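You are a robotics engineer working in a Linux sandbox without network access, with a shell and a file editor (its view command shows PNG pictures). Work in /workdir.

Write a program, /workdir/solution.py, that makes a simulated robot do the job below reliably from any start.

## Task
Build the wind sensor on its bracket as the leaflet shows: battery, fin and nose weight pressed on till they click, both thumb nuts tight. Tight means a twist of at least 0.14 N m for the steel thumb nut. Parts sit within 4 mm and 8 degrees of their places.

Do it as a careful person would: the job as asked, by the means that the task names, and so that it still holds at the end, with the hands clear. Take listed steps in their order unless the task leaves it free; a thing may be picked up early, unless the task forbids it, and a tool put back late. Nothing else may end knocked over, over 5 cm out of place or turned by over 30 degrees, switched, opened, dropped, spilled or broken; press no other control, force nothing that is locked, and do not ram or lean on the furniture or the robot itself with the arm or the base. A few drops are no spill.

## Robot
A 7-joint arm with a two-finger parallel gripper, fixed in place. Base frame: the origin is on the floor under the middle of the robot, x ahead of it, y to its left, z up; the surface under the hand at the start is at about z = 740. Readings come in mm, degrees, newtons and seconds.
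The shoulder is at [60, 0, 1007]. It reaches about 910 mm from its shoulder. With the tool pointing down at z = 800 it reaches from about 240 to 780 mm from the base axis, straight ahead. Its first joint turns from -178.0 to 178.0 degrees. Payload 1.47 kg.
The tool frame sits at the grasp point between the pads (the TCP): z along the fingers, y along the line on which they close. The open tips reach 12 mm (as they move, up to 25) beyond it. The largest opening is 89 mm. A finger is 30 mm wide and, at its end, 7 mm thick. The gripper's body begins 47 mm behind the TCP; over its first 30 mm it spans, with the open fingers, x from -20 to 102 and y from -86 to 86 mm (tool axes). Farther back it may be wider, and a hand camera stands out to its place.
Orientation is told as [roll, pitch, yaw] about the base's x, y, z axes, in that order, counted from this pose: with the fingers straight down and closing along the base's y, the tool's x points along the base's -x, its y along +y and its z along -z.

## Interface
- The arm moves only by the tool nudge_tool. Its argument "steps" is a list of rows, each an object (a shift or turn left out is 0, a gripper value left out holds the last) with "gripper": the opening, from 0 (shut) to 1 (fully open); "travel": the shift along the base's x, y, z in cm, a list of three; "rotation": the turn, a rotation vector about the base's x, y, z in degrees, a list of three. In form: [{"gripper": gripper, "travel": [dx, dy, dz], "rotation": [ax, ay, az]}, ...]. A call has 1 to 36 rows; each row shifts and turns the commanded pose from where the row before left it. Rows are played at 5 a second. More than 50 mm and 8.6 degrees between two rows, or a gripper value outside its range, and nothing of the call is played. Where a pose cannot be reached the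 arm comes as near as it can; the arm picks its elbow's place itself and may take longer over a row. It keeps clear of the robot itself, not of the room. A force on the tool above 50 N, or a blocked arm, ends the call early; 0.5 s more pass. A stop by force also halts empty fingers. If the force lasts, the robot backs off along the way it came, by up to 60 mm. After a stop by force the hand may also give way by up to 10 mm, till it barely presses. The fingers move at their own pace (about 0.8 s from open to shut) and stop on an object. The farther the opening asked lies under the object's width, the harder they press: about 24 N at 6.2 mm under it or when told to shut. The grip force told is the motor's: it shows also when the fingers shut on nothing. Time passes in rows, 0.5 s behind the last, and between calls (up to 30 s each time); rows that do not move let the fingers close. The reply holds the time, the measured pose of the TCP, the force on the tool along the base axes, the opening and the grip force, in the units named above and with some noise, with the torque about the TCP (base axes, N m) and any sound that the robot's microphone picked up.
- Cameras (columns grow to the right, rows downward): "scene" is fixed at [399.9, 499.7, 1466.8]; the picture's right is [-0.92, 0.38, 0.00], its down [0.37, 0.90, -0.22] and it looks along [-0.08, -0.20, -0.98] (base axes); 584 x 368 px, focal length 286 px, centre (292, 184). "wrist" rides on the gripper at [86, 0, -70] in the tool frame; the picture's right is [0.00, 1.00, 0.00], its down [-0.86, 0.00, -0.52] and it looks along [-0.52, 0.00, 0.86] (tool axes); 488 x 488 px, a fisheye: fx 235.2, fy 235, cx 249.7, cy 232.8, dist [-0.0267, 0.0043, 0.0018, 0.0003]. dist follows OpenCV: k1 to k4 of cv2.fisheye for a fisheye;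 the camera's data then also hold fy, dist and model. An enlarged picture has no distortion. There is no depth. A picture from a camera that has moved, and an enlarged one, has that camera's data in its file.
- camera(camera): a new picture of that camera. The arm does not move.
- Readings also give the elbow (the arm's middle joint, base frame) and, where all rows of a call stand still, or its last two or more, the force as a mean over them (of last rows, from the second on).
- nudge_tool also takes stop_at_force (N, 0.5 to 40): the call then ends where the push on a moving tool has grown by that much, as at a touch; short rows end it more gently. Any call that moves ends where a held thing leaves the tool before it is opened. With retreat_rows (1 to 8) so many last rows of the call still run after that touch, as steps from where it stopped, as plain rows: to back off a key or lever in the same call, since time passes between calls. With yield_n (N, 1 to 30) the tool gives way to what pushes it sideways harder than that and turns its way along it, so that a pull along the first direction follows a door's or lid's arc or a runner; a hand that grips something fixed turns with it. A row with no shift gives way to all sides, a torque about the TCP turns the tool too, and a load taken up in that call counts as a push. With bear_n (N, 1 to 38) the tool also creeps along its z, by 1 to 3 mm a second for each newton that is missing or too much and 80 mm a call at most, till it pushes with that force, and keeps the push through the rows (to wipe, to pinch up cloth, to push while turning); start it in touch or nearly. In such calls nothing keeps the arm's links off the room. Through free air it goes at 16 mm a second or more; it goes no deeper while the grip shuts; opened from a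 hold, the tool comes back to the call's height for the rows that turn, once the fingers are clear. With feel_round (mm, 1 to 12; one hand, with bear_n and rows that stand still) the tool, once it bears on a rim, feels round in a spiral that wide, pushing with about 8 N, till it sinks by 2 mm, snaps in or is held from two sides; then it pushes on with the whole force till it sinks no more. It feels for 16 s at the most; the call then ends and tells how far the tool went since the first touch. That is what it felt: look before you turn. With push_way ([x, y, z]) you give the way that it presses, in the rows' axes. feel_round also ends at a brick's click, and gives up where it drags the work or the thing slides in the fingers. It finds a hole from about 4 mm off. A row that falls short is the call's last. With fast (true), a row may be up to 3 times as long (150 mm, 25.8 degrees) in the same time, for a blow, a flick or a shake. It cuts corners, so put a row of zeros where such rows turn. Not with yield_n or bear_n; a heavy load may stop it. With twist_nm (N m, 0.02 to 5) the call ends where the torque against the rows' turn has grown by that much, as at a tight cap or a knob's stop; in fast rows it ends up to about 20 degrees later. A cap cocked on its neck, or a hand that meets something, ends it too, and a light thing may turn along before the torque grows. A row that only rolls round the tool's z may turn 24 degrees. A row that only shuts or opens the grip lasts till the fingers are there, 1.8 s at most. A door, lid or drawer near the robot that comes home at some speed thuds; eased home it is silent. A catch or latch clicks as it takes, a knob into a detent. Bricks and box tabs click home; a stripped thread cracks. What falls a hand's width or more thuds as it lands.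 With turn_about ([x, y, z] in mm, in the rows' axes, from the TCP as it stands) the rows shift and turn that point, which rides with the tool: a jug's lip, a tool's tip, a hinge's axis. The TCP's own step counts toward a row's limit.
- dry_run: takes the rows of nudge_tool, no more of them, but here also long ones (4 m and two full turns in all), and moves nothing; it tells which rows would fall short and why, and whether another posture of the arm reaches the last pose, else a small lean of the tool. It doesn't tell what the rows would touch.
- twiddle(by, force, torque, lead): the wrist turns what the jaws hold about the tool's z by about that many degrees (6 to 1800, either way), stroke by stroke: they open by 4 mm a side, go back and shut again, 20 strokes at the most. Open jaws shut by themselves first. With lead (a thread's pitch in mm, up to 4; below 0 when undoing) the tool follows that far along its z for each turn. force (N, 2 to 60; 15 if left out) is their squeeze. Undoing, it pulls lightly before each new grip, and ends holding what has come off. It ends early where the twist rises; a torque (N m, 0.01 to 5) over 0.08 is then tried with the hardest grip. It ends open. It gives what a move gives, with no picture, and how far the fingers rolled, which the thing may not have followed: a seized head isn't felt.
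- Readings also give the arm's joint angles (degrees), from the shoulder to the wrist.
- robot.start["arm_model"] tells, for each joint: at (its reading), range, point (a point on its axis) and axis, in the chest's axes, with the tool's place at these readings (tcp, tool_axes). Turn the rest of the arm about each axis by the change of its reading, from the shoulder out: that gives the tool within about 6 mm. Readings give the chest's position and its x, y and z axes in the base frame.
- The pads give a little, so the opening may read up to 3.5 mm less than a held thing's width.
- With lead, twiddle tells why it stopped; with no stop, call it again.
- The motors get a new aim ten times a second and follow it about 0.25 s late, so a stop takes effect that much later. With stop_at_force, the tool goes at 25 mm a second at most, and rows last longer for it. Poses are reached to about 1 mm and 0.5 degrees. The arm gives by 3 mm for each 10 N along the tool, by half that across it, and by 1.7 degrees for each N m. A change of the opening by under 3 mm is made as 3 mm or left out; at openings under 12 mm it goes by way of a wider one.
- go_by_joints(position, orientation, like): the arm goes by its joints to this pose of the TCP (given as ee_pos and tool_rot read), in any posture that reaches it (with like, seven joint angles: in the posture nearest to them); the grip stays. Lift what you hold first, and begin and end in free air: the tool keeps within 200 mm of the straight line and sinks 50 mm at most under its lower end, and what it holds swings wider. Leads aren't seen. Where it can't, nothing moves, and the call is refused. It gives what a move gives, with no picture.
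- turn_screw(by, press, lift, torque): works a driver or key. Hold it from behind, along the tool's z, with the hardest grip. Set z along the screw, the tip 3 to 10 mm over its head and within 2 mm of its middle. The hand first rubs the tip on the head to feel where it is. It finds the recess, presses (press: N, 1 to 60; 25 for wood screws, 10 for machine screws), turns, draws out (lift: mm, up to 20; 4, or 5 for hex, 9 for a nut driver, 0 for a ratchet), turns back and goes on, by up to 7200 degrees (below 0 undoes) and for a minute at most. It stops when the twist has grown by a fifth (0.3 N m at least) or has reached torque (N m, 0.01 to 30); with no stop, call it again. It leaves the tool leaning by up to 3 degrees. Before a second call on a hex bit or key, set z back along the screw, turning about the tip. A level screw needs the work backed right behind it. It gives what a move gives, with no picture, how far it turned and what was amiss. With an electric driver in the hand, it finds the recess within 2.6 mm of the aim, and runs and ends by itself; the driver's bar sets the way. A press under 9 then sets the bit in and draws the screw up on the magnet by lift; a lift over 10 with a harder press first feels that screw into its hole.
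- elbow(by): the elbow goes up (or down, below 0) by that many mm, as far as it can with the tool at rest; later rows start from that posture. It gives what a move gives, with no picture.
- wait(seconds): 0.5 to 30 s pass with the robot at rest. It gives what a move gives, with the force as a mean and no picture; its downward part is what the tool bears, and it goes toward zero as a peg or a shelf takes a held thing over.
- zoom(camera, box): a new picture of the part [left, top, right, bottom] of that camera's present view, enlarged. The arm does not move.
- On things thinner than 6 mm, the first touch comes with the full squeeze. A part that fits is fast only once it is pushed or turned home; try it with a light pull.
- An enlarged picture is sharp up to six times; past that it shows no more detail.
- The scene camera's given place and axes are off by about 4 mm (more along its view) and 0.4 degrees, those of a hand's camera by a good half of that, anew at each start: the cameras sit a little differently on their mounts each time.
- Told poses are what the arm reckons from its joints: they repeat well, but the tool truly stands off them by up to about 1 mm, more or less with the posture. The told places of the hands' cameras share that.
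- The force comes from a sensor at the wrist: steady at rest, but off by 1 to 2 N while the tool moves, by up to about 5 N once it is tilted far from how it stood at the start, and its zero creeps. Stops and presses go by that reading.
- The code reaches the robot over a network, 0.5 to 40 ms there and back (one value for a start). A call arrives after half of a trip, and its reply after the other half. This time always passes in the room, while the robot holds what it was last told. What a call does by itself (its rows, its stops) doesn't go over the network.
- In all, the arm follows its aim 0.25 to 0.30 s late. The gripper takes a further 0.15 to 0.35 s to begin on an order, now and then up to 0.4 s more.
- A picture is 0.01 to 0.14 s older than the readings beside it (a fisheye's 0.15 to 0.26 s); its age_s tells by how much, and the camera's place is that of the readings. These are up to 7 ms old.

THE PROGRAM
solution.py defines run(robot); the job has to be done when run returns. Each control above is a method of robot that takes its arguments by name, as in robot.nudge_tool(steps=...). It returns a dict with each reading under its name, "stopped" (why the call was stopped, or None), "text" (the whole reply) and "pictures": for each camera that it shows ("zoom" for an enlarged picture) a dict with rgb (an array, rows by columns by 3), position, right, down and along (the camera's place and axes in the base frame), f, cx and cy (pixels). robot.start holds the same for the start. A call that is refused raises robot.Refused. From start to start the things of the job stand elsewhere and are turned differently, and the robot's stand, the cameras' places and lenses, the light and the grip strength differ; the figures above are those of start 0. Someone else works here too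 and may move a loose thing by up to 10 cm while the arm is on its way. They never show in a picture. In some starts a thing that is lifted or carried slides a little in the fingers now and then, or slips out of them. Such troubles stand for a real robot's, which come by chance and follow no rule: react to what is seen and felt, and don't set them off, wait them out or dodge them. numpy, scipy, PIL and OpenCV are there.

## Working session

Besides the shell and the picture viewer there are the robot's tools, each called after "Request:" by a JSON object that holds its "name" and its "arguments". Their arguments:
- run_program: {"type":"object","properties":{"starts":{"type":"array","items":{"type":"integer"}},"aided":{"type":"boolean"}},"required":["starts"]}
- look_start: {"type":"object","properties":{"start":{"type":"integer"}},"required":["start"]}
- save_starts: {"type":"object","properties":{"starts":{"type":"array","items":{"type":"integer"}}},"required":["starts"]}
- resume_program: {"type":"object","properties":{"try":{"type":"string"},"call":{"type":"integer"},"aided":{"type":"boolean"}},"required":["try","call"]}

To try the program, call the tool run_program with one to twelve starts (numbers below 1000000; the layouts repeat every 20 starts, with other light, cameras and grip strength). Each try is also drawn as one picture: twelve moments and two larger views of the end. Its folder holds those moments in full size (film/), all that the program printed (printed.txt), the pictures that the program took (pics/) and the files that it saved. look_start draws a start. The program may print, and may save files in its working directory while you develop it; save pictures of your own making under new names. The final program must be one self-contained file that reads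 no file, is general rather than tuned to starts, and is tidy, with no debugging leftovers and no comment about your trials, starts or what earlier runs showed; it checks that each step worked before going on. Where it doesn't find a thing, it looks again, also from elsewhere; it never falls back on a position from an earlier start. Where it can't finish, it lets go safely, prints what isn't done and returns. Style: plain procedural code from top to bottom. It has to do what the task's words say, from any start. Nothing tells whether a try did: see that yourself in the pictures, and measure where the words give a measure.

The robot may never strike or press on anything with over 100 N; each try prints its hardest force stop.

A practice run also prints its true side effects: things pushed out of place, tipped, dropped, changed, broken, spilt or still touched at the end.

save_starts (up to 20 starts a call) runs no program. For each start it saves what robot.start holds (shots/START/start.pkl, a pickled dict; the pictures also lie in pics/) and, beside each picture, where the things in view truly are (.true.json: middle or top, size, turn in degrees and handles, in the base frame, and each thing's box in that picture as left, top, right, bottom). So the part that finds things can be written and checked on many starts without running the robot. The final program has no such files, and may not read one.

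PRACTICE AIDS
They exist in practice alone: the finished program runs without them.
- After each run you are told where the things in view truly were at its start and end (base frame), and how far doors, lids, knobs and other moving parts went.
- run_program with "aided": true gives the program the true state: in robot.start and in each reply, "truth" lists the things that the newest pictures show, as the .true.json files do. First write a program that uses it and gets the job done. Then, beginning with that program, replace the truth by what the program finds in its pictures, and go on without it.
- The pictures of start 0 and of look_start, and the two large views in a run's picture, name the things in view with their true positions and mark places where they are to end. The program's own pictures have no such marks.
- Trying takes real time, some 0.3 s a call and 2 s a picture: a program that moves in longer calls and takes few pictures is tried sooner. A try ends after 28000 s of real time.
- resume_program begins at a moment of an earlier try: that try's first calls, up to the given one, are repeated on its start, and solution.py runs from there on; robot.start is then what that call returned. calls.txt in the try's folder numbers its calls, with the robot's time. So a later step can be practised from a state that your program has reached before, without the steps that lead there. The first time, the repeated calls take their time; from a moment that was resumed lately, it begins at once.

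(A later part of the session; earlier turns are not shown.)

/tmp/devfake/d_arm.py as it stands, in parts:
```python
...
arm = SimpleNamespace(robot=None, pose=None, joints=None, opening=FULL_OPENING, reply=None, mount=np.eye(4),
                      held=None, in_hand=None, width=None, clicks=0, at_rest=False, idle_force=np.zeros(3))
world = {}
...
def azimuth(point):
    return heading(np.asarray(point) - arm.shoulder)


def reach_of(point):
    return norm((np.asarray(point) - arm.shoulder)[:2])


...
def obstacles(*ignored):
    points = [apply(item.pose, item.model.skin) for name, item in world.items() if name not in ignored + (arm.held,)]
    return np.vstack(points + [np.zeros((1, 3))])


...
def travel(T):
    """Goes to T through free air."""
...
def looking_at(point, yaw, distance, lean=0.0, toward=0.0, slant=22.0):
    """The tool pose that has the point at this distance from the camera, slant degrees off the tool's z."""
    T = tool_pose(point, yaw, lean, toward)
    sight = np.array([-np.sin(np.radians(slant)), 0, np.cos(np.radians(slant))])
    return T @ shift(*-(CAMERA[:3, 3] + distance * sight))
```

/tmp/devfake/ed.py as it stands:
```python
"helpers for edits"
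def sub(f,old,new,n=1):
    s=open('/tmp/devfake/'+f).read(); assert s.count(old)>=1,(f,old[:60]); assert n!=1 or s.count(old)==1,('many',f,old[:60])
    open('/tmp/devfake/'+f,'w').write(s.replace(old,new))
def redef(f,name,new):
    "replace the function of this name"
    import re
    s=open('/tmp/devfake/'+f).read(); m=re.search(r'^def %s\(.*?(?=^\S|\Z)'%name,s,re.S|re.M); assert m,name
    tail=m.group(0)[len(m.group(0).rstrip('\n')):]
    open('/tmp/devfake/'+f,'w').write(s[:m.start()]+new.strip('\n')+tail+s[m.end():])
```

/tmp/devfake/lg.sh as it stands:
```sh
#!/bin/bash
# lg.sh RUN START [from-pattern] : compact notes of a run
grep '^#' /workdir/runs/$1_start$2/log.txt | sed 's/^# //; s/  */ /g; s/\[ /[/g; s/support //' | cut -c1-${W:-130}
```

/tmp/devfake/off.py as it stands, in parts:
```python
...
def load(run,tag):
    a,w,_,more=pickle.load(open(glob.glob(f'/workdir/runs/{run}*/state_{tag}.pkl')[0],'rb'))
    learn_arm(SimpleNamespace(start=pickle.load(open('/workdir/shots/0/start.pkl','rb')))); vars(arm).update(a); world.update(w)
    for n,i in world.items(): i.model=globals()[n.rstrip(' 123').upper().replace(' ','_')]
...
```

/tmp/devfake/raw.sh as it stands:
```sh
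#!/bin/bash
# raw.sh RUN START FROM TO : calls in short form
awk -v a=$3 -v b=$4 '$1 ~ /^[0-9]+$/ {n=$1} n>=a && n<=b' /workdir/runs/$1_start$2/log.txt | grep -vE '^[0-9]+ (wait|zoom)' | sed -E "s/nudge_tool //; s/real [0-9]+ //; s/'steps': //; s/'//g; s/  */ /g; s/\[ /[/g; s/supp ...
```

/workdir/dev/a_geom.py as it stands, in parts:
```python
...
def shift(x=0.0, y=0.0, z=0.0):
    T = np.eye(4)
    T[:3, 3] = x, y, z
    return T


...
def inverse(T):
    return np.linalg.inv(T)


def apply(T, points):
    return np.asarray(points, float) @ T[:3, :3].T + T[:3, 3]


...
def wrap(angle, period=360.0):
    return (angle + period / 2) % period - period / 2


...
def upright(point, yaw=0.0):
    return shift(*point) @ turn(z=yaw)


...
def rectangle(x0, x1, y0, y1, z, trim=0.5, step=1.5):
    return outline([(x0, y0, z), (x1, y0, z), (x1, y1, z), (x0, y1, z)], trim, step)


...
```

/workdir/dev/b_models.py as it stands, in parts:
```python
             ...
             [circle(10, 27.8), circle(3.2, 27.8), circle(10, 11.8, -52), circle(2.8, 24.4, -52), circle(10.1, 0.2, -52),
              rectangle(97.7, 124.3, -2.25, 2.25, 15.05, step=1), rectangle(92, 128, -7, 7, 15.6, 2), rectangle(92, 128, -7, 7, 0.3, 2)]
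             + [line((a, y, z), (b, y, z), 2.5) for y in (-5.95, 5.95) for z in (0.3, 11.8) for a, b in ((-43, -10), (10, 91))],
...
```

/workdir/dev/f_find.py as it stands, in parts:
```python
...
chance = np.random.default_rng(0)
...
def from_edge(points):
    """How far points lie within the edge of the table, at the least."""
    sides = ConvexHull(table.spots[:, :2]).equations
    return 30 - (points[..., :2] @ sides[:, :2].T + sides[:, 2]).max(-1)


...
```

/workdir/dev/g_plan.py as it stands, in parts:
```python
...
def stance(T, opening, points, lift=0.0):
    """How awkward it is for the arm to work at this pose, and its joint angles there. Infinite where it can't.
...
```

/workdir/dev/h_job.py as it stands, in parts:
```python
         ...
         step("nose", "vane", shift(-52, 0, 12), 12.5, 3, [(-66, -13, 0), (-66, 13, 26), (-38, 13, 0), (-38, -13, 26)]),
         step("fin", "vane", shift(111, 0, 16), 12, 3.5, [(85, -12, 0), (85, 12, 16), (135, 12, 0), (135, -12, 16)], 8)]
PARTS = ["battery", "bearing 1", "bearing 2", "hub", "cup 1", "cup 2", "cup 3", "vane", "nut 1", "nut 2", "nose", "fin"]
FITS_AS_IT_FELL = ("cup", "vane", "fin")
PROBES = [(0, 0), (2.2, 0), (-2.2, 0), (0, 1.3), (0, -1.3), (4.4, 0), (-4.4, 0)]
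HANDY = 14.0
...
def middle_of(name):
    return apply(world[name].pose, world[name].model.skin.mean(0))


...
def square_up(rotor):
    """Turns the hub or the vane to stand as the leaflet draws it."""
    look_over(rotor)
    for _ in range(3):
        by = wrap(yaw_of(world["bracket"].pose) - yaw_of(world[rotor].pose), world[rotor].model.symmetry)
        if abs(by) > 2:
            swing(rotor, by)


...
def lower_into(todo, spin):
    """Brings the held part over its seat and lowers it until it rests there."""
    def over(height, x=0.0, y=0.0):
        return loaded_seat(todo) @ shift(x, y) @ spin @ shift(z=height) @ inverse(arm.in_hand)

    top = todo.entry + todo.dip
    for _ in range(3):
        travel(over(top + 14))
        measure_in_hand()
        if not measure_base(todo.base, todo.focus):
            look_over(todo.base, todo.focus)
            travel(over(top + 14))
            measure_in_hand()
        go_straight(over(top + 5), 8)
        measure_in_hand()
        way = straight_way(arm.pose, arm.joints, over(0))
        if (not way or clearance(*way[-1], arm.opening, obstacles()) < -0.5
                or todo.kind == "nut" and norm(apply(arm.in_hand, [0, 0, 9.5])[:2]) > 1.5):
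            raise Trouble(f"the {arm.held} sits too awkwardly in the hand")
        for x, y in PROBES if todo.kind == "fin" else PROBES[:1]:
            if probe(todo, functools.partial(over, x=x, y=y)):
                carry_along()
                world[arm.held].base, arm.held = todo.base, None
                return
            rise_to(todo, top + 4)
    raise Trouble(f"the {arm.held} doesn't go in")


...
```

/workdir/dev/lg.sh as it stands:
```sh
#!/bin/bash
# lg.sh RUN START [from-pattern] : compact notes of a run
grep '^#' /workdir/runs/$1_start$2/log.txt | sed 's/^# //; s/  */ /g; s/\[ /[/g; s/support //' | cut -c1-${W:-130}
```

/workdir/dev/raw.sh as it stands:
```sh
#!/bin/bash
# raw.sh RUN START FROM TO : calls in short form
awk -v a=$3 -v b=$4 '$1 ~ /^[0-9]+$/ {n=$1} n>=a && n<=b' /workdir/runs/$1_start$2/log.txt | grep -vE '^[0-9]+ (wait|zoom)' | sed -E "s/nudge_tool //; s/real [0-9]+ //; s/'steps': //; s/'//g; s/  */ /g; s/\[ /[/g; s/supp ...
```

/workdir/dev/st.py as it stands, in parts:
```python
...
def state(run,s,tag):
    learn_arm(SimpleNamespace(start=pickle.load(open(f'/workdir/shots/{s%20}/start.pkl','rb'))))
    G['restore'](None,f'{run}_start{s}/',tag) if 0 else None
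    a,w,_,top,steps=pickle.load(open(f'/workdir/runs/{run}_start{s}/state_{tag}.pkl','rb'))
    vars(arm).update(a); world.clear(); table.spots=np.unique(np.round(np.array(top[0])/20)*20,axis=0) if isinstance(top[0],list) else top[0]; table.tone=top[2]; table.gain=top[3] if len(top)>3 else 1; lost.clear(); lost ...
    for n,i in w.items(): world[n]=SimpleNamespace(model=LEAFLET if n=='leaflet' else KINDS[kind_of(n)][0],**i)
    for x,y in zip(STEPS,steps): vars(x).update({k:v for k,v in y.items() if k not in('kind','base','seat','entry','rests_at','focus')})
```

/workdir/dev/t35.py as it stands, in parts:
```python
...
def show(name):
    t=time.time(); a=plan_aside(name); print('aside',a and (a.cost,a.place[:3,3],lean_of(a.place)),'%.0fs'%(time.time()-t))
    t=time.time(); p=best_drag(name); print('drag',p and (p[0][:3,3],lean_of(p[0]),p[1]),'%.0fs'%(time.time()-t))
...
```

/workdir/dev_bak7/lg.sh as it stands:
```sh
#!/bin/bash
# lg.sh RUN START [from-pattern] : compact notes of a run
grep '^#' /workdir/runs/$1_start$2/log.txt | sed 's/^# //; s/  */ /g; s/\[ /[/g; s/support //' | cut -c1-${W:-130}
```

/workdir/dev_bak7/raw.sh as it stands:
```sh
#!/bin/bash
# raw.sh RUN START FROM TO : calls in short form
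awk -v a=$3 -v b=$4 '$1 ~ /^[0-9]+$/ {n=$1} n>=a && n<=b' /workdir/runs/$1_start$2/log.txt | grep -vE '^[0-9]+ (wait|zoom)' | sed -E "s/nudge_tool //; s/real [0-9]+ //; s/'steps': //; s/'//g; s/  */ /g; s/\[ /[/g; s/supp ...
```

View /workdir/pics/vw.png

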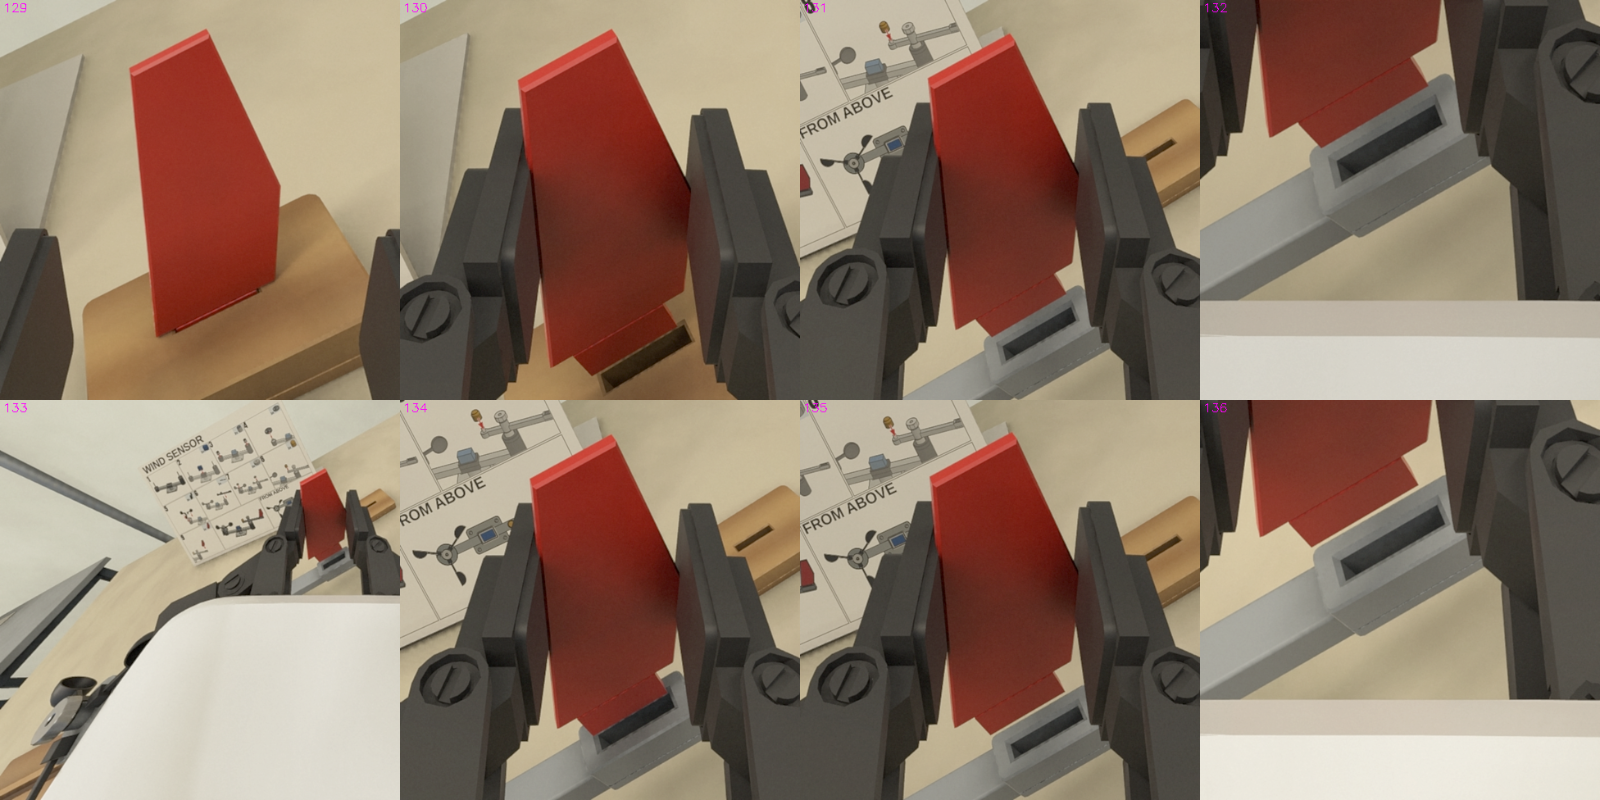

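```bash
cd /workdir/dev; cat vw.py; ./raw.sh 046 165 484 530
```

```text
"vw.py RUN START n1,n2.. [names] : views with the world as it was after the next view"
from off import *
import os
from h_job import *
run,s,ns=sys.argv[1],int(sys.argv[2]),eval(sys.argv[3]); names=sys.argv[4].split(',') if len(sys.argv)>4 else []
ims=[]
for n in ns:
    v=dv.runview(run,s,n)
    try: w=pickle.load(open(f'/workdir/runs/{run}_start{s}/view{n+1:03d}.pkl','rb'))
    except: w=pickle.load(open(f'/workdir/runs/{run}_start{s}/view{n:03d}.pkl','rb'))
    me=pickle.load(open(f'/workdir/runs/{run}_start{s}/view{n:03d}.pkl','rb'))
    items=[(KINDS[kind_of(k)][0],me['tool']@w['in_hand'] if k==w['held']==me['held'] else T) for k,T in w['world'].items() if kind_of(k) in names or k in names]
    im=overlay(v,items); ims.append(cv2.resize(im,None,fx=int(os.environ.get("S",480))/max(im.shape),fy=int(os.environ.get("S",480))/max(im.shape)))
sheet(ims,min(len(ims),int(os.environ.get("C",4))),'vw')
# measure nose 128 [0.02 0.06 -0.01 0.01 -0.1 -0. ] 1.00 77
# sits nose [-0.05 0.05 -0.01] 0.10474875746702114
# checkpoint 11 484
# plan fin 27.361948998993057 19.7 0 [0. 0. 0.]
485 {(1,[0.0,0.0,0.0],[0.0,0.0,0.0])} [637.1,287.4,962.2] [0.0,0.0,-138.6] [-0.4,0.2,0.6] [-0.04,-0.05,0.0] 57.7 0.1 [25.8,36.8,1.1,66.2,-0.7,77.1,-14.5] {mean force: [-0.47,0.2,0.47]} 
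486 go_by_joints {position: [690.64,131.08,1022.44],orientation: [-7.92,50.25,-151.81],} [690.4,130.7,1022.1] [-8.0,50.5,-151.6] [-0.3,0.1,0.8] [-0.07,0.06,-0.02] 57.7 0.0 [7.2,10.0,1.7,112.0,65.0,25.0,-76.3]  
487 go_by_joints {position: [723.74,57.58,816.7],orientation: [-76.11,66.28,139.44],} [724.1,57.0,816.3] [-76.2,66.2,139.5] [0.2,-0.1,1.0] [-0.09,0.14,0.03] 57.7 0.1 [-8.6,43.6,0.6,110.0,129.6,66.2,-136.8]  
488 {(8,[151.48,113.19,-18.56],[0.03,-0.01,0.06])} [875.8,169.7,797.8] [-76.2,66.1,139.6] [0.1,-0.4,0.8] [-0.06,0.11,0.05] 57.7 0.1 [4.7,71.0,1.7,60.3,132.4,44.8,-124.2]  
# measure fin 129 [0.73 3.73 0.32 0. 0. -5.38] 0.91 245
491 {(1,[9.05,12.27,-0.66],[-0.0,-0.0,-5.38])} [884.0,182.7,797.2] [-76.4,66.2,134.0] [0.1,0.4,0.9] [-0.07,0.13,-0.01] 57.7 0.2 [6.7,72.2,3.0,57.4,141.1,39.1,-130.3]  
492 {(8,[23.82,14.49,-2.69],[-0.0,0.0,-0.0]),stop_at_force: 6} [908.2,197.2,795.3] [-76.2,66.3,134.1] [0.0,0.0,1.2] [-0.09,0.17,0.02] 57.7 0.1 [9.8,82.8,0.7,38.3,137.0,32.5,-121.6]  
493 {(1,[0.0,0.0,0.0],[0.0,0.0,0.0])} [908.2,197.3,795.1] [-76.2,66.3,134.1] [0.1,-0.3,1.1] [-0.08,0.15,0.06] 32.5 27.5 [9.8,82.8,0.7,38.3,137.1,32.5,-121.7] {mean force: [0.06,-0.15,1.03]} 
494 {(3,[0.0,-0.0,20.0],[0.0,-0.0,0.0])} [907.7,197.0,814.3] [-76.1,66.2,134.2] [-0.1,0.0,0.7] [-0.06,0.12,0.02] 32.5 28.1 [9.5,78.7,1.3,42.7,136.9,32.5,-122.2]  
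# measure fin 130 [0.34 -6.77 0.59 -0.21 0.9 16. ] 0.91 242
497 {(3,[9.89,-43.95,49.76],[-0.01,-0.03,0.07])} [917.9,152.8,865.4] [-76.3,66.3,134.0] [-0.1,-0.1,0.8] [-0.07,0.12,0.02] 32.5 27.2 [6.3,71.9,0.2,47.7,130.8,33.8,-115.7]  
498 go_by_joints {position: [768.3,163.34,925.3],orientation: [-76.24,64.22,134.08],} [768.1,163.4,925.3] [-76.6,64.5,133.8] [0.3,0.2,0.8] [-0.07,0.15,0.01] 32.5 27.5 [7.6,33.7,-0.3,104.0,145.9,47.0,-132.6]  
# measure fin 131 [-0.16 0.12 0.2 0.8 0.19 1.55] 0.92 243
# measure vane 133 [-1.33 0.64 -0.01 0.29 1.24 1. ] 0.93 194
503 {(2,[0.83,3.25,-9.27],[-0.73,0.47,-0.43])} [769.0,166.4,915.4] [-74.5,64.3,135.1] [0.1,0.0,0.8] [-0.07,0.14,0.02] 32.5 27.5 [8.2,34.8,-0.4,103.5,147.0,46.1,-133.5]  
# measure fin 134 [-0.01 -0.11 -0.13 -0.46 0.01 -0.78] 0.91 242
506 {(1,[0.01,-0.02,-2.4],[0.36,-0.35,0.76])} [768.7,166.9,913.4] [-75.2,64.3,135.3] [0.0,-0.1,0.8] [-0.08,0.14,0.03] 32.5 27.7 [7.9,35.2,-0.4,103.4,145.9,47.1,-133.0]  
507 {(17,[-0.62,0.6,-16.48],[-0.0,-0.0,0.0]),stop_at_force: 3} [769.4,166.2,902.2] [-75.8,64.4,134.7] [0.0,0.0,2.4] [-0.05,0.13,0.04] 32.5 27.4 [7.8,36.7,-0.5,103.2,146.6,48.5,-133.9] {stopped: stopped in row 16: the force on the 
# felt [1.05 0.06 11.21 0.15 0.01 -0.1 ] [-0.1 0.1 1.5]
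508 {(3,[0.48,-0.46,12.78],[0.0,-0.0,0.0])} [769.9,166.7,914.9] [-75.7,64.4,134.8] [0.1,0.1,0.8] [-0.07,0.14,0.01] 32.5 27.7 [8.0,35.2,-0.5,103.2,146.0,47.3,-132.9]  
509 {(1,[0.82,-1.08,-1.5],[-0.11,0.1,0.11])} [770.2,164.6,913.1] [-75.6,64.4,134.9] [-0.2,-0.2,0.5] [-0.05,0.11,0.02] 32.5 27.3 [7.8,35.5,-0.6,103.2,145.8,47.5,-132.8]  
510 {(17,[-0.52,0.68,-16.41],[-0.0,0.0,0.0]),stop_at_force: 3} [771.5,164.9,902.1] [-75.8,64.4,134.8] [-0.1,0.2,2.2] [-0.05,0.13,0.0] 32.5 26.9 [7.8,37.0,-0.7,102.8,146.2,48.5,-133.5] {stopped: stopped in row 15: the force on the 
# felt [1.25 0.56 11.23 0.15 0.01 -0. ] [-0.2 0.3 1.3]
511 {(3,[0.48,-0.46,12.75],[-0.0,0.0,0.0])} [770.6,164.5,914.6] [-75.7,64.4,134.9] [0.0,-0.1,0.6] [-0.05,0.1,0.03] 32.5 27.1 [7.9,35.4,-0.7,103.1,145.6,47.4,-132.6]  
512 {(1,[-3.65,3.6,-1.03],[-0.11,0.1,0.01])} [767.6,167.6,913.6] [-74.5,64.3,135.9] [0.0,-0.1,0.6] [-0.05,0.1,0.02] 32.5 26.8 [8.2,34.9,-0.6,103.6,145.9,46.8,-132.8]  
513 {(17,[-0.62,0.6,-16.48],[0.02,-0.03,0.01]),stop_at_force: 3} [768.5,167.4,900.5] [-74.7,64.3,135.8] [0.8,-0.6,2.0] [-0.08,0.12,0.01] 32.5 27.4 [8.2,36.6,-0.8,103.3,146.5,48.1,-133.7] {stopped: stopped in row 16: the force on t
# felt [1.77 -0.03 9.36 -0.33 0.12 -0.02] [0.7 -0.5 1.1]
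514 {(3,[0.55,-0.53,14.62],[0.0,-0.0,0.0])} [767.7,167.4,915.2] [-74.5,64.3,136.0] [0.0,0.2,0.7] [-0.07,0.12,0.0] 32.5 27.0 [8.4,34.8,-0.8,103.5,145.8,46.7,-132.6]  
515 {(1,[1.77,0.3,-1.6],[0.15,-0.31,0.0])} [770.2,167.2,913.8] [-75.8,64.4,134.8] [-0.2,0.0,0.7] [-0.07,0.12,0.0] 32.5 27.1 [8.3,35.4,-0.8,103.1,146.0,47.4,-132.8]  
516 {(17,[-0.62,0.6,-16.48],[-0.0,0.0,0.0]),stop_at_force: 3} [770.2,168.3,900.2] [-75.8,64.3,134.7] [0.2,0.5,2.3] [-0.04,0.16,-0.06] 32.5 27.3 [8.3,37.1,-0.9,102.9,146.9,48.6,-133.8] {stopped: stopped in row 17: the force on the 
# felt [0.21 0.83 9.19 0.16 0.11 -0.1 ] [0.1 0.6 1.4]
517 {(3,[0.56,-0.54,14.79],[0.0,0.0,0.0])} [770.7,166.6,914.4] [-75.7,64.4,134.9] [0.0,0.0,0.7] [-0.06,0.12,0.0] 32.5 27.0 [8.4,35.4,-1.0,103.0,145.9,47.4,-132.6]  
518 {(1,[-2.51,-1.52,-1.11],[-0.19,0.03,0.11])} [767.8,164.6,913.2] [-75.7,64.4,134.9] [-0.1,0.1,0.9] [-0.08,0.14,0.0] 32.5 27.6 [8.2,35.1,-1.1,103.8,145.9,47.8,-132.8]  
519 {(17,[-0.42,1.09,-16.3],[-0.0,0.0,-0.0]),stop_at_force: 3} [768.4,167.0,901.9] [-75.8,64.4,134.8] [-0.1,0.1,2.7] [-0.06,0.15,0.0] 32.5 27.2 [8.4,36.5,-1.1,103.5,146.7,48.8,-133.7] {stopped: stopped in row 16: the force on the 
# felt [-0.23 1.22 10.84 0.15 0.01 -0. ] [-0.2 0.2 1.8]
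520 {(3,[0.5,-0.48,13.14],[-0.0,0.0,0.0])} [769.0,165.9,915.6] [-75.4,64.8,135.2] [0.3,0.2,0.9] [-0.07,0.13,0.01] 32.5 27.4 [8.5,35.0,-1.2,103.5,146.0,47.4,-133.0]  
521 {(1,[3.36,-2.84,-1.87],[-0.08,0.11,0.01])} [772.5,163.1,912.7] [-75.3,64.8,135.2] [0.1,0.2,1.0] [-0.09,0.16,0.01] 32.5 27.4 [8.3,35.8,-1.4,102.7,145.6,47.5,-132.7]  
522 {(17,[-0.67,0.69,-16.33],[0.0,0.0,0.0]),stop_at_force: 3} [772.5,163.0,901.9] [-76.0,64.9,134.6] [-0.1,0.0,2.3] [-0.05,0.12,0.01] 32.5 27.6 [8.3,37.1,-1.5,102.7,146.3,49.0,-133.6] {stopped: stopped in row 16: the force on the 
# felt [1.42 -0.07 11.05 0.22 -0.49 -0.02] [-0.2 0.1 1.4]
523 {(3,[0.49,-0.47,12.93],[0.0,0.0,0.0])} [772.5,163.1,914.2] [-74.8,64.8,135.7] [0.0,0.1,0.7] [-0.07,0.13,0.02] 32.5 27.4 [8.5,35.5,-1.5,102.7,145.4,47.1,-132.4]  
524 {(1,[-6.84,6.84,-0.79],[0.25,0.41,0.02])} [765.5,169.6,914.3] [-75.1,64.3,135.9] [0.1,0.0,0.7] [-0.06,0.12,0.02] 32.5 27.4 [8.7,34.8,-1.2,104.0,145.6,47.5,-132.5]  
525 {(17,[-0.57,0.6,-16.54],[0.01,-0.04,-0.09]),stop_at_force: 3} [766.4,169.5,902.1] [-74.6,64.1,136.1] [0.0,0.1,2.3] [-0.02,0.13,-0.01] 32.5 26.6 [8.9,36.1,-1.3,103.7,146.5,48.1,-133.3] {stopped: stopped in row 16: the force on 
# felt [0.75 -0.05 10.84 -0.38 0.32 0.19] [-0.1 0.2 1.4]
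526 {(3,[0.5,-0.48,13.15],[-0.0,-0.0,0.0])} [766.6,168.5,915.4] [-74.4,64.2,136.2] [-0.2,0.1,0.5] [-0.04,0.09,-0.01] 32.5 27.1 [8.9,34.6,-1.4,103.8,145.8,46.8,-132.3]  
527 {(1,[2.67,-2.87,9.8],[0.05,-0.48,-0.21])} [769.3,166.2,925.2] [-75.6,64.3,135.1] [-0.2,0.1,0.8] [-0.08,0.13,-0.01] 32.5 27.5 [8.7,33.9,-1.4,103.5,145.2,46.6,-131.5]  
# measure fin 135 [-0.16 -0.01 0.1 0.05 0.34 -0.32] 0.91 243
```

```bash
cd /workdir/dev; cat > t39.py <<'E'
import glob,re,numpy as np
for f in sorted(glob.glob('/workdir/runs/04[2-9]_start*/log.txt')+glob.glob('/workdir/runs/05*_start*/log.txt')):
    on=False; out=[]
    for l in open(f):
        if l.startswith('# plan '): 
            on=l.startswith('# plan fin')
            if on: out.append('|c%.0f/%.0f'%tuple(map(float,l.split()[3:5])))
        if on and (l.startswith('# felt') or l.startswith('# borne')):
            v=np.array(re.findall(r'\[(.*?)\]',l)[0].split(),float); out.append(('' if 'felt' in l else 'b')+'%.1f'%v[2])
        if on and l.startswith('# TROUBLE'): out.append('T')
        if l.startswith('# sits fin'): out.append('S'); on=False
    if out: print(f.split('/')[3],' '.join(out)[:260])
E
python3 t39.py
```

```text
044_start103 |c12/10 9.9 10.9 1.6 S
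044_start106 |c3/1 1.5 T T T T T T |c0/0 T T |c18/15 T |c18/15 T |c18/15 T |c18/15 T
044_start107 |c14/10 7.2 b6.7 b6.1 8.5 b8.0 b7.2 b7.1 0.6 S
044_start109 |c24/18 9.4 10.9 8.9 b1.5 S
044_start110 |c17/12 8.9 b8.3 b7.6 b7.3 13.5 10.0 8.5 b8.1 b7.8 8.5 b8.1 b7.7 10.0 10.1 8.4 b7.8 b7.0 b6.9 13.5 8.4 b4.2 S
044_start115 |c12/9 10.2 11.4 9.5 10.6 10.0 11.6 10.6 10.1 11.3 1.6 S
044_start117 |c22/17 9.2 11.1 1.3 S
044_start118 |c16/12 8.2 b7.5 b6.9 9.5 7.2 b-1.2 S
044_start121 |c3/0 1.5 S
044_start128 |c12/10 7.1 b-0.4 S
044_start140 |c4/2 10.2 10.8 1.6 S
045_start102 |c3/0 1.3 S
045_start104 |c2/1 1.6 S
045_start105 |c27/20 T T T T T T T |c19/15 T T T T T
045_start106 |c2/0 T |c6/2 1.7 S
045_start108 |c13/10 T |c13/10 8.7 b8.0 b8.0 b0.2 S
045_start111 |c7/4 9.0 b8.4 b2.8 S
045_start112 |c5/4 1.1 S
045_start113 |c30/25 1.9 S
045_start114 |c20/12 T |c20/12 T |c20/12 T |c20/12 9.3 9.9 1.5 S
046_start160 |c5/2 9.9 10.6 1.2 S
046_start161 |c3/0 1.8 S
046_start162 |c2/0 1.4 S
046_start163 |c12/10 8.0 b7.3 b7.2 b6.8 9.6 1.0 S
046_start164 |c2/1 1.1 S
046_start165 |c27/20 11.2 11.2 9.4 9.2 10.8 11.1 10.8 9.5 10.3 10.0 9.3 9.7 11.2 11.5 9.6 10.9 10.1 11.8 9.6 11.6 11.5 T |c19/15 9.1 11.0 9.4 9.4 11.2 11.2 11.3 9.7 11.3 9.2 9.6 11.3 11.2 11.1 9.6 11.1 9.4 9.6 11.3 11.3 11.4 T |c31/20 8.3 b2.8 S
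046_start166 |c2/0 1.6 S
046_start167 |c14/12 7.9 b7.4 b7.2 9.2 1.2 S
046_start168 |c13/10 8.4 b7.8 b7.3 9.1 7.3 b6.8 b6.6 18.2 8.0 b7.6 b7.1 9.7 8.6 b7.7 b7.2 b6.5 5.2 b-2.4 S
046_start169 |c28/21 8.3 b7.6 b7.6 b7.2 14.2 0.7 S
046_start170 |c17/12 9.1 10.9 1.2 S
```

```bash
cd /workdir/dev; grep -h '^# sits fin' /workdir/runs/04[3-6]_start*/log.txt | sed 's/  */ /g' | cut -c1-50 | tr '\n' ';'; echo; cat > t40.py <<'E'
from off import *
from h_job import *
import glob,re
for d in sorted(glob.glob('/workdir/runs/04[4-6]_start*')):
    vs=sorted(glob.glob(d+'/view*.pkl'))
    for f in vs[::-1][:6]:
        r=pickle.load(open(f,'rb')); t={x['name']:x for x in r['truth'] or []}
        if 'tail fin' in t and 'vane arm' in t and t['tail fin']['centre'][2]>880:
            v,fn=t['vane arm'],t['tail fin']
            ax=apply(r['world']['bracket'],[120,0,0])
            T=upright(ax,v['yaw'])
            print(d[-12:],apply(inverse(T),v['centre']),v['tilt'],apply(inverse(T),fn['centre']),fn['tilt'],wrap(fn['yaw']-v['yaw']), v['size'] if 'size' in v else '', fn.get('size')); break
E
python3 t40.py; grep -h -A1 '^# felt' /workdir/runs/046_start1{60,70}/log.txt | grep felt | tail -3
```

```text
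# sits fin [-1.22 0.08 -0.89] 0.10685971468013006;# sits fin [-1.2 0.13 -1.15] 0.08786372813562097;# sits fin [-0.16 -0.19 -1.13] 0.8931756611185884;# sits fin [-1.27 0.08 -1.32] 0.09116136429651411;# sits fin [-0.62 -0.04 -0.89] 0.08662412289992412;# sits fin [-1.25 0.07 -1.91] 0.2120745738496357;# sits fin [-1.19 0.02 0.95] 0.4674547413303412;# sits fin [-1.38 0.04 -2.43] 0.8042080247260186;# sits fin [-1.41 0.02 -2.03] 0.23376545114841443;# sits fin [-0.62 -0.14 -2.03] 0.2560397157002744;# sits fin [-1.26 -0.06 -2.24] 0.6261678355067576;# sits fin [-1.26 0.14 -1.28] 0.06242151850927235;# sits fin [-1.37 0.45 -0.24] 0.7066655889087011;# sits fin [-1.41 -0.11 -2.28] 0.5057090807931662;# sits fin [-1.09 -1.03 -0.05] 1.5105943401493818;# sits fin [-1.3 0.02 -1.91] 0.2717893296745721;# sits fin [-1.34 0.1 -2.05] 0.24206159050857007;# sits fin [-1.16 0.16 -0.72] 0.7712007929231599;# sits fin [-1.09 0.18 0.03] 0.2987034012300817;# sits fin [-1.1 0.13 -1.01] 0.21376163801983397;# sits fin [-0.97 0.03 -0.22] 0.31037995160595216;# sits fin [-1.76 0.01 -0.42] 0.11333088478150008;# sits fin [-1.27 -0.89 -0.47] 2.1717191296348037;# sits fin [-0.81 0.17 0.59] 0.4447005019083362;# sits fin [-1.11 0.12 -1.23] 0.3230715428012439;# sits fin [-0.83 -0.22 0.7 ] 1.2353209135008694;# sits fin [-1.59 0.09 -2.93] 0.48153455407285917;# sits fin [-1.08 1.06 -0.55] 0.6184346428986819;# sits fin [-0.98 0.12 0.3 ] 0.9762831301427938;
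044_start103 [ 33.63   0.42 116.18] 0 [116.38  -0.26 148.18] 0 -1.0 [190.0, 20.0, 28.0] [48.0, 4.0, 84.0]
044_start107 [ 33.07   0.14 116.21] 0 [115.11   0.15 148.21] 0 -1.0 [190.0, 20.0, 28.0] [48.0, 4.0, 84.0]
044_start109 [ 32.97  -0.59 116.14] 0 [116.43  -0.54 148.14] 0 -1.0 [190.0, 20.0, 28.0] [48.0, 4.0, 84.0]
044_start110 [ 32.4    0.12 116.16] 0 [115.85   0.16 148.16] 0 -1.0 [190.0, 20.0, 28.0] [48.0, 4.0, 84.0]
044_start115 [ 32.28   0.31 116.  ] 0 [115.72   0.31 148.  ] 0 -1.0 [190.0, 20.0, 28.0] [48.0, 4.0, 84.0]
044_start117 [ 32.16  -0.02 116.25] 0 [114.89   0.69 148.25] 0 -1.0 [190.0, 20.0, 28.0] [48.0, 4.0, 84.0]
044_start118 [ 33.41  -0.09 116.04] 0 [116.41  -0.09 148.04] 0 -2.0 [190.0, 20.0, 28.0] [48.0, 4.0, 84.0]
044_start121 [ 32.02  -1.07 116.37] 0 [115.02  -1.07 148.37] 0 0.0 [190.0, 20.0, 28.0] [48.0, 4.0, 84.0]
044_start128 [ 34.07  -1.12 115.8 ] 0 [116.81  -1.83 147.8 ] 0 -2.0 [190.0, 20.0, 28.0] [48.0, 4.0, 84.0]
044_start140 [ 32.27   0.17 116.09] 0 [115.71   0.17 148.09] 0 -1.0 [190.0, 20.0, 28.0] [48.0, 4.0, 84.0]
045_start102 [ 33.01   0.09 116.05] 0 [116.01   0.09 148.05] 0 -1.0 [190.0, 20.0, 28.0] [48.0, 4.0, 84.0]
045_start104 [ 31.67  -0.47 115.95] 0 [114.67  -0.02 147.95] 0 -1.0 [190.0, 20.0, 28.0] [48.0, 4.0, 84.0]
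045_start106 [ 32.55  -0.26 115.89] 0 [115.55   0.19 147.89] 0 -1.0 [190.0, 20.0, 28.0] [48.0, 4.0, 84.0]
045_start108 [ 32.93   0.01 115.95] 0 [117.08   0.72 147.95] 0 2.0 [190.0, 20.0, 28.0] [48.0, 4.0, 84.0]
045_start111 [ 32.32   0.35 116.05] 0 [115.32  -0.65 148.05] 0 0.0 [190.0, 20.0, 28.0] [48.0, 4.0, 84.0]
045_start112 [ 31.4    0.41 115.88] 0 [114.41   0.86 147.88] 0 0.0 [190.0, 20.0, 28.0] [48.0, 4.0, 84.0]
045_start113 [ 34.2   -1.41 116.04] 0 [117.64  -1.41 148.04] 0 -1.0 [190.0, 20.0, 28.0] [48.0, 4.0, 84.0]
045_start114 [ 33.19  -0.2  116.07] 0 [115.92  -0.9  148.07] 0 1.0 [190.0, 20.0, 28.0] [48.0, 4.0, 84.0]
046_start160 [ 33.18  -0.53 116.01] 0 [115.91  -1.23 148.01] 0 -1.0 [190.0, 20.0, 28.0] [48.0, 4.0, 84.0]
046_start161 [ 32.42  -1.16 116.08] 0 [115.42  -1.16 148.08] 0 -1.0 [190.0, 20.0, 28.0] [48.0, 4.0, 84.0]
046_start162 [ 32.76  -0.96 116.15] 0 [115.78  -1.51 148.15] 0 -1.0 [190.0, 20.0, 28.0] [48.0, 4.0, 84.0]
046_start163 [ 32.11  -0.16 116.02] 0 [115.55  -0.16 148.02] 0 -1.0 [190.0, 20.0, 28.0] [48.0, 4.0, 84.0]
046_start164 [ 33.14   0.12 116.43] 0 [116.14   0.12 148.43] 0 -1.0 [190.0, 20.0, 28.0] [48.0, 4.0, 84.0]
046_start165 [ 33.05  -0.65 115.95] 0 [116.49  -0.65 147.95] 0 -1.0 [190.0, 20.0, 28.0] [48.0, 4.0, 84.0]
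046_start166 [ 31.95  -0.85 116.08] 0 [114.98  -1.4  148.08] 0 -2.0 [190.0, 20.0, 28.0] [48.0, 4.0, 84.0]
046_start167 [ 32.99  -0.02 116.38] 0 [115.72   0.69 148.38] 0 -1.0 [190.0, 20.0, 28.0] [48.0, 4.0, 84.0]
046_start168 [ 32.8   -0.04 116.07] 0 [114.88  -0.01 148.07] 0 -1.0 [190.0, 20.0, 28.0] [48.0, 4.0, 84.0]
046_start169 [ 31.61   0.01 116.21] 0 [115.75  -0.7  148.21] 0 -1.0 [190.0, 20.0, 28.0] [48.0, 4.0, 84.0]
046_start170 [ 33.99  -0.86 115.89] 0 [116.72  -1.57 147.89] 0 0.0 [190.0, 20.0, 28.0] [48.0, 4.0, 84.0]
# felt [-0.06  0.55  9.12  0.15  0.25  0.01] [-0.1  0.1  2.1]
# felt [ 0.5   0.67 10.89  0.01 -0.14  0.1 ] [0.1 0.1 1.8]
# felt [ 1.42  0.47  1.17 -0.02 -0.17  0.01] [-0.1  0.1  0.8]
```

```bash
cd /workdir/dev; for s in 161 162 164; do W=100 ./lg.sh 046 $s | grep -A8 'plan fin'; done; S=700 C=2 python3 vw.py 046 165 '[132,149,168,125]' 'vane'
```

```text
plan fin 2.618995487685879 0.0 0 [0. 0. 0.]
measure fin 162 [-0.1 -0.55 0.24 0. 0. 0.78] 1.00 167
measure fin 163 [0.02 0.12 -0.13 -0.05 0.11 0.05] 0.82 165
measure fin 164 [0.05 0.11 0.03 0.17 0.01 0.11] 0.89 165
measure vane 166 [-0.65 1.12 -0.01 1.36 0.48 0.17] 0.92 198
measure fin 167 [0.1 -0.03 -0.02 0.02 -0.03 0.04] 0.90 165
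felt [-0.53 -0.02 1.82 0.23 -0.21 0.09] [0.3 0. 0.6]
measure vane 169 [-0.53 0.11 -0.29 -1. 2.2 -0.16] 0.67 352
measure fin 170 [-1.1 0.13 -1.01 -0.17 0.13 -1.81] 0.97 214
plan fin 2.4982755016569085 0.0 0 [0. 0. 0.]
measure fin 117 [-0.18 0.23 0.19 0. 0. -0.63] 0.97 167
measure fin 118 [-0.01 0.13 0.11 -0.1 -0.02 0.01] 0.91 168
measure fin 119 [0.05 0.15 0.01 0.11 -0.02 -0.12] 0.92 169
measure vane 121 [-0.42 0.91 0.16 1.43 0.12 -0.34] 0.92 176
measure fin 122 [0.01 0.06 0.05 -0.04 0.03 -0.1 ] 0.93 169
felt [-0.78 0.02 1.35 0.07 -0.01 -0.33] [-0.3 -0.2 0.6]
measure vane 124 [-0.69 -0.39 -0.54 -1.29 2.09 0.6 ] 0.80 412
measure fin 125 [-0.97 0.03 -0.22 -0.18 0.26 -1.62] 0.98 229
plan fin 2.3085376428361872 1.2 0 [0. 0. 0.]
measure fin 136 [-0.04 -0.07 -0.08 0. 0. -1.18] 0.93 160
measure fin 137 [0.1 0.27 0.15 -0.07 -0.19 0.12] 0.88 133
measure fin 138 [0.1 -0.07 0.08 -0.03 -0.09 0.2 ] 0.97 133
measure vane 140 [-0.25 -1.61 -0.21 -0.8 0.32 0.29] 0.83 182
measure fin 141 [0.07 -0.02 0.06 0.03 -0.04 0.15] 0.91 133
felt [-0.32 -0.16 1.12 -0.06 0.08 0.14] [0. 0.5 0. ]
measure vane 143 [-1.04 1.01 0.02 1.83 1.88 -1.34] 0.84 338
measure fin 144 [-1.27 -0.89 -0.47 -2.17 0.05 -0.53] 1.00 244
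```

View /workdir/pics/vw.png

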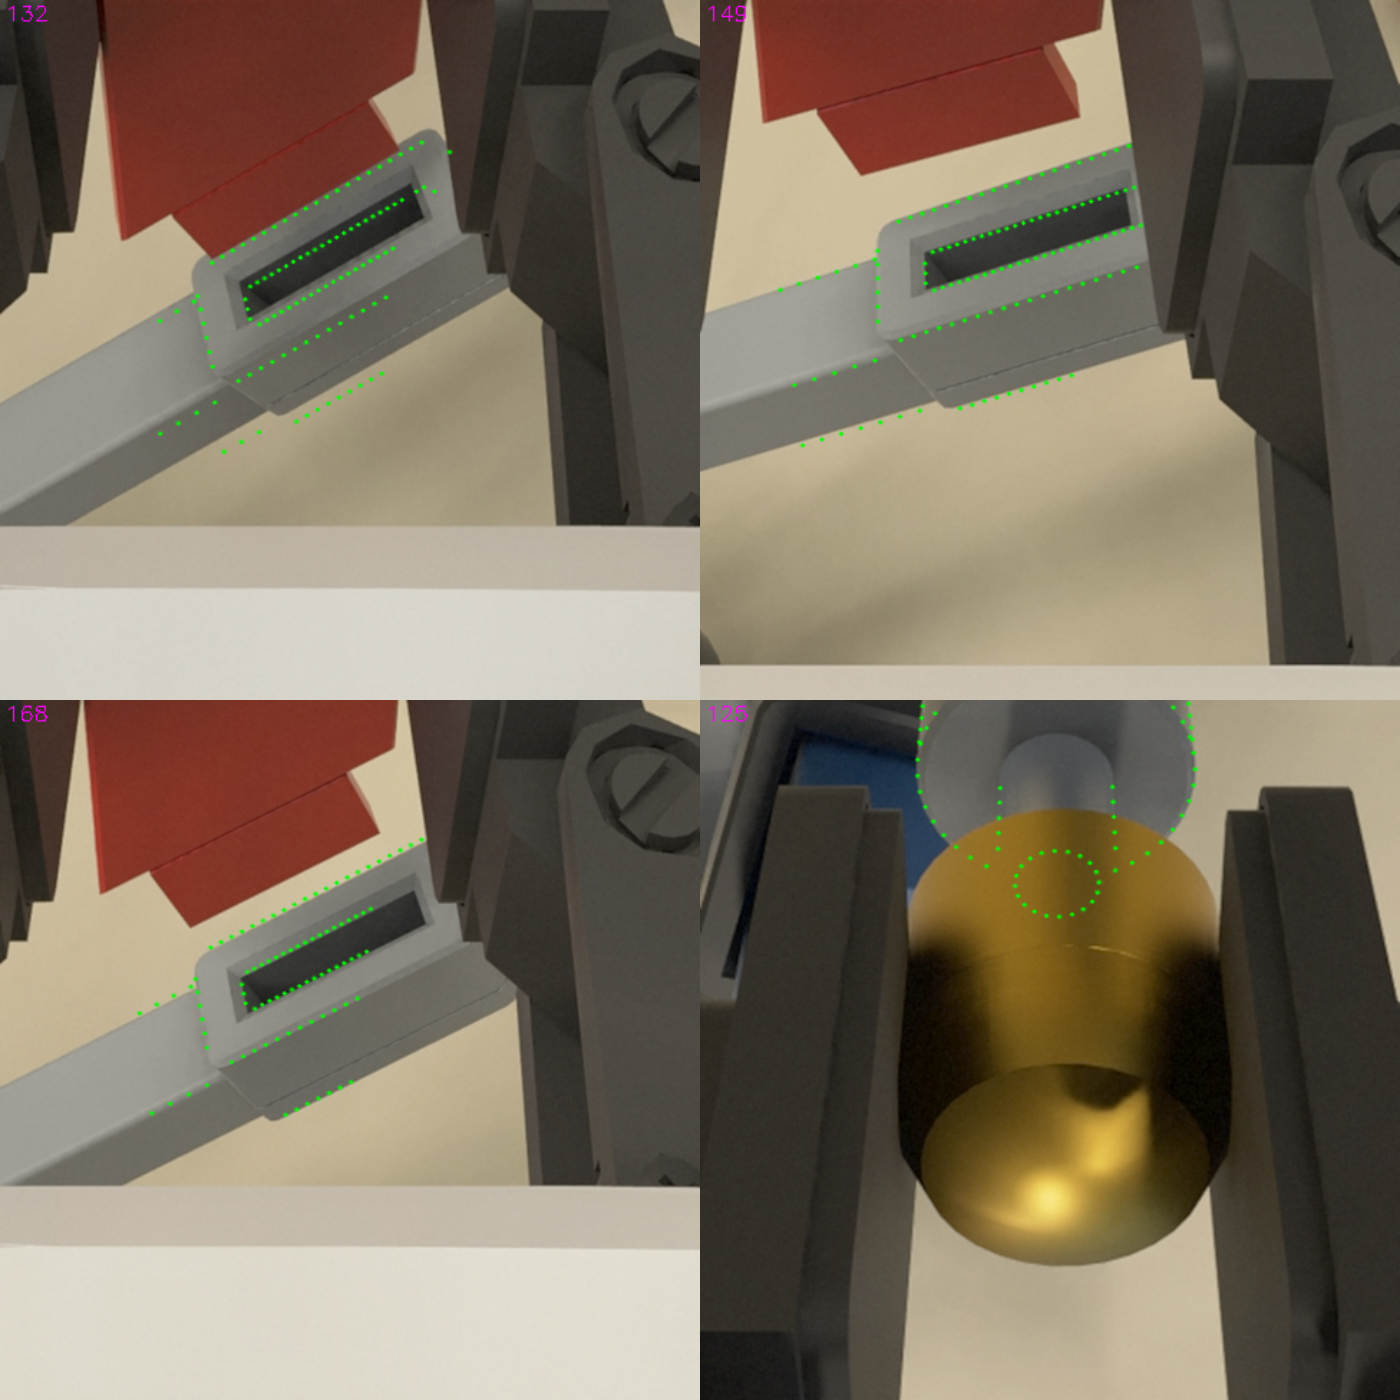

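```bash
cd /workdir/dev; cat > p1.py <<'E'
from ed import *
sub('b_models.py','rectangle(97.7, 124.3, -2.25','rectangle(97.7, 122.3, -2.25')
sub('h_job.py','shift(111, 0, 16)','shift(110, 0, 16)')
sub('h_job.py','PROBES = [(0, 0), (2.2, 0), (-2.2, 0), (0, 1.3), (0, -1.3), (4.4, 0), (-4.4, 0)]','PROBES = np.array([(0, 0), (-1.1, 0), (1.1, 0), (0, 1.2), (0, -1.2), (-2.3, 0), (2.3, 0), (-3.8, 0), (3.8, 0)])')
sub('h_job.py','''    for _ in range(3):
        travel(over(top + 14))''','''    for scatter in (0, 0.3, 0.6):
        travel(over(top + 14))''')
sub('h_job.py','''for x, y in PROBES if todo.kind == "fin" else PROBES[:1]:''','''for x, y in PROBES[:None if todo.kind == "fin" else 1] + chance.normal(0, scatter, 2):''')
E
python3 p1.py; cat > t41.py <<'E'
from t35 import *
state('046',171,'3')
world['hub'].pose=upright((-367,374,740),-44)
print(azimuth(middle_of('hub')),reach_of(middle_of('hub')), from_edge(middle_of('hub')))
show('hub')
m=middle_of('hub')
for toward in (0,45,70,90):
  for lean in (15,30,45,60):
    print(toward,lean,[ '%.1f'%stance(looking_at(m,azimuth(m)+side,far*170,lean,azimuth(m)+toward),30,obstacles())[0] for side in (180,80,280,20,130,230,330) for far in (1,1.4)])
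print(arm.limits, arm.upper, arm.fore, arm.wrist[0])
E
python3 t41.py
```

```text
138.78376608068146 567.6468555149407 97.26783435239713
aside (np.float64(27.947600103394414), array([199.82, 660.05, 741.  ]), np.float64(0.0)) 1s
drag None 2s
0 15 ['inf', 'inf', 'inf', 'inf', 'inf', 'inf', 'inf', 'inf', 'inf', 'inf', 'inf', 'inf', 'inf', 'inf']
0 30 ['inf', 'inf', 'inf', 'inf', 'inf', 'inf', 'inf', 'inf', 'inf', 'inf', 'inf', 'inf', 'inf', 'inf']
0 45 ['inf', 'inf', 'inf', 'inf', 'inf', 'inf', 'inf', 'inf', 'inf', 'inf', 'inf', 'inf', 'inf', 'inf']
0 60 ['inf', 'inf', 'inf', 'inf', 'inf', 'inf', 'inf', 'inf', 'inf', 'inf', 'inf', 'inf', 'inf', 'inf']
45 15 ['inf', 'inf', 'inf', 'inf', 'inf', 'inf', 'inf', 'inf', 'inf', 'inf', 'inf', 'inf', 'inf', 'inf']
45 30 ['inf', 'inf', 'inf', 'inf', 'inf', 'inf', 'inf', 'inf', 'inf', 'inf', 'inf', 'inf', 'inf', 'inf']
45 45 ['14.6', '13.5', 'inf', '15.9', '12.6', '13.2', 'inf', '13.6', 'inf', '14.8', '12.5', '13.2', '18.3', '13.2']
45 60 ['14.5', '1.3', '16.9', '1.0', '14.5', '3.1', '15.4', '1.0', '14.9', '1.0', '14.5', '2.8', '14.6', '1.4']
70 15 ['inf', 'inf', 'inf', 'inf', 'inf', 'inf', 'inf', 'inf', 'inf', 'inf', 'inf', 'inf', 'inf', 'inf']
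70 30 ['inf', 'inf', 'inf', 'inf', 'inf', 'inf', 'inf', 'inf', 'inf', 'inf', 'inf', 'inf', 'inf', 'inf']
70 45 ['16.9', '18.8', 'inf', '18.7', 'inf', '17.6', 'inf', '17.7', 'inf', 'inf', '16.6', '17.9', 'inf', '17.6']
70 60 ['18.2', '0.7', 'inf', 'inf', '18.8', '3.6', '18.6', '0.9', '20.1', '0.7', '18.1', '1.4', 'inf', '2.0']
90 15 ['inf', 'inf', 'inf', 'inf', 'inf', 'inf', 'inf', 'inf', 'inf', 'inf', 'inf', 'inf', 'inf', 'inf']
90 30 ['inf', 'inf', 'inf', 'inf', 'inf', 'inf', 'inf', 'inf', 'inf', 'inf', 'inf', 'inf', 'inf', 'inf']
90 45 ['inf', 'inf', 'inf', 'inf', 'inf', 'inf', 'inf', 'inf', 'inf', 'inf', 'inf', 'inf', 'inf', 'inf']
90 60 ['inf', '0.5', 'inf', '0.6', 'inf', '2.1', 'inf', '1.1', 'inf', '0.5', 'inf', '0.8', 'inf', '3.1']
[[-115. -116. -175.   -3. -175.  -95. -175.]
 [ 115.  118.  175.  181.  175.  178.  175.]] [ 52.54  -0.01 293.03] [-77.44   0.09 342.47] [  74.77  -13.17 -246.62]
```

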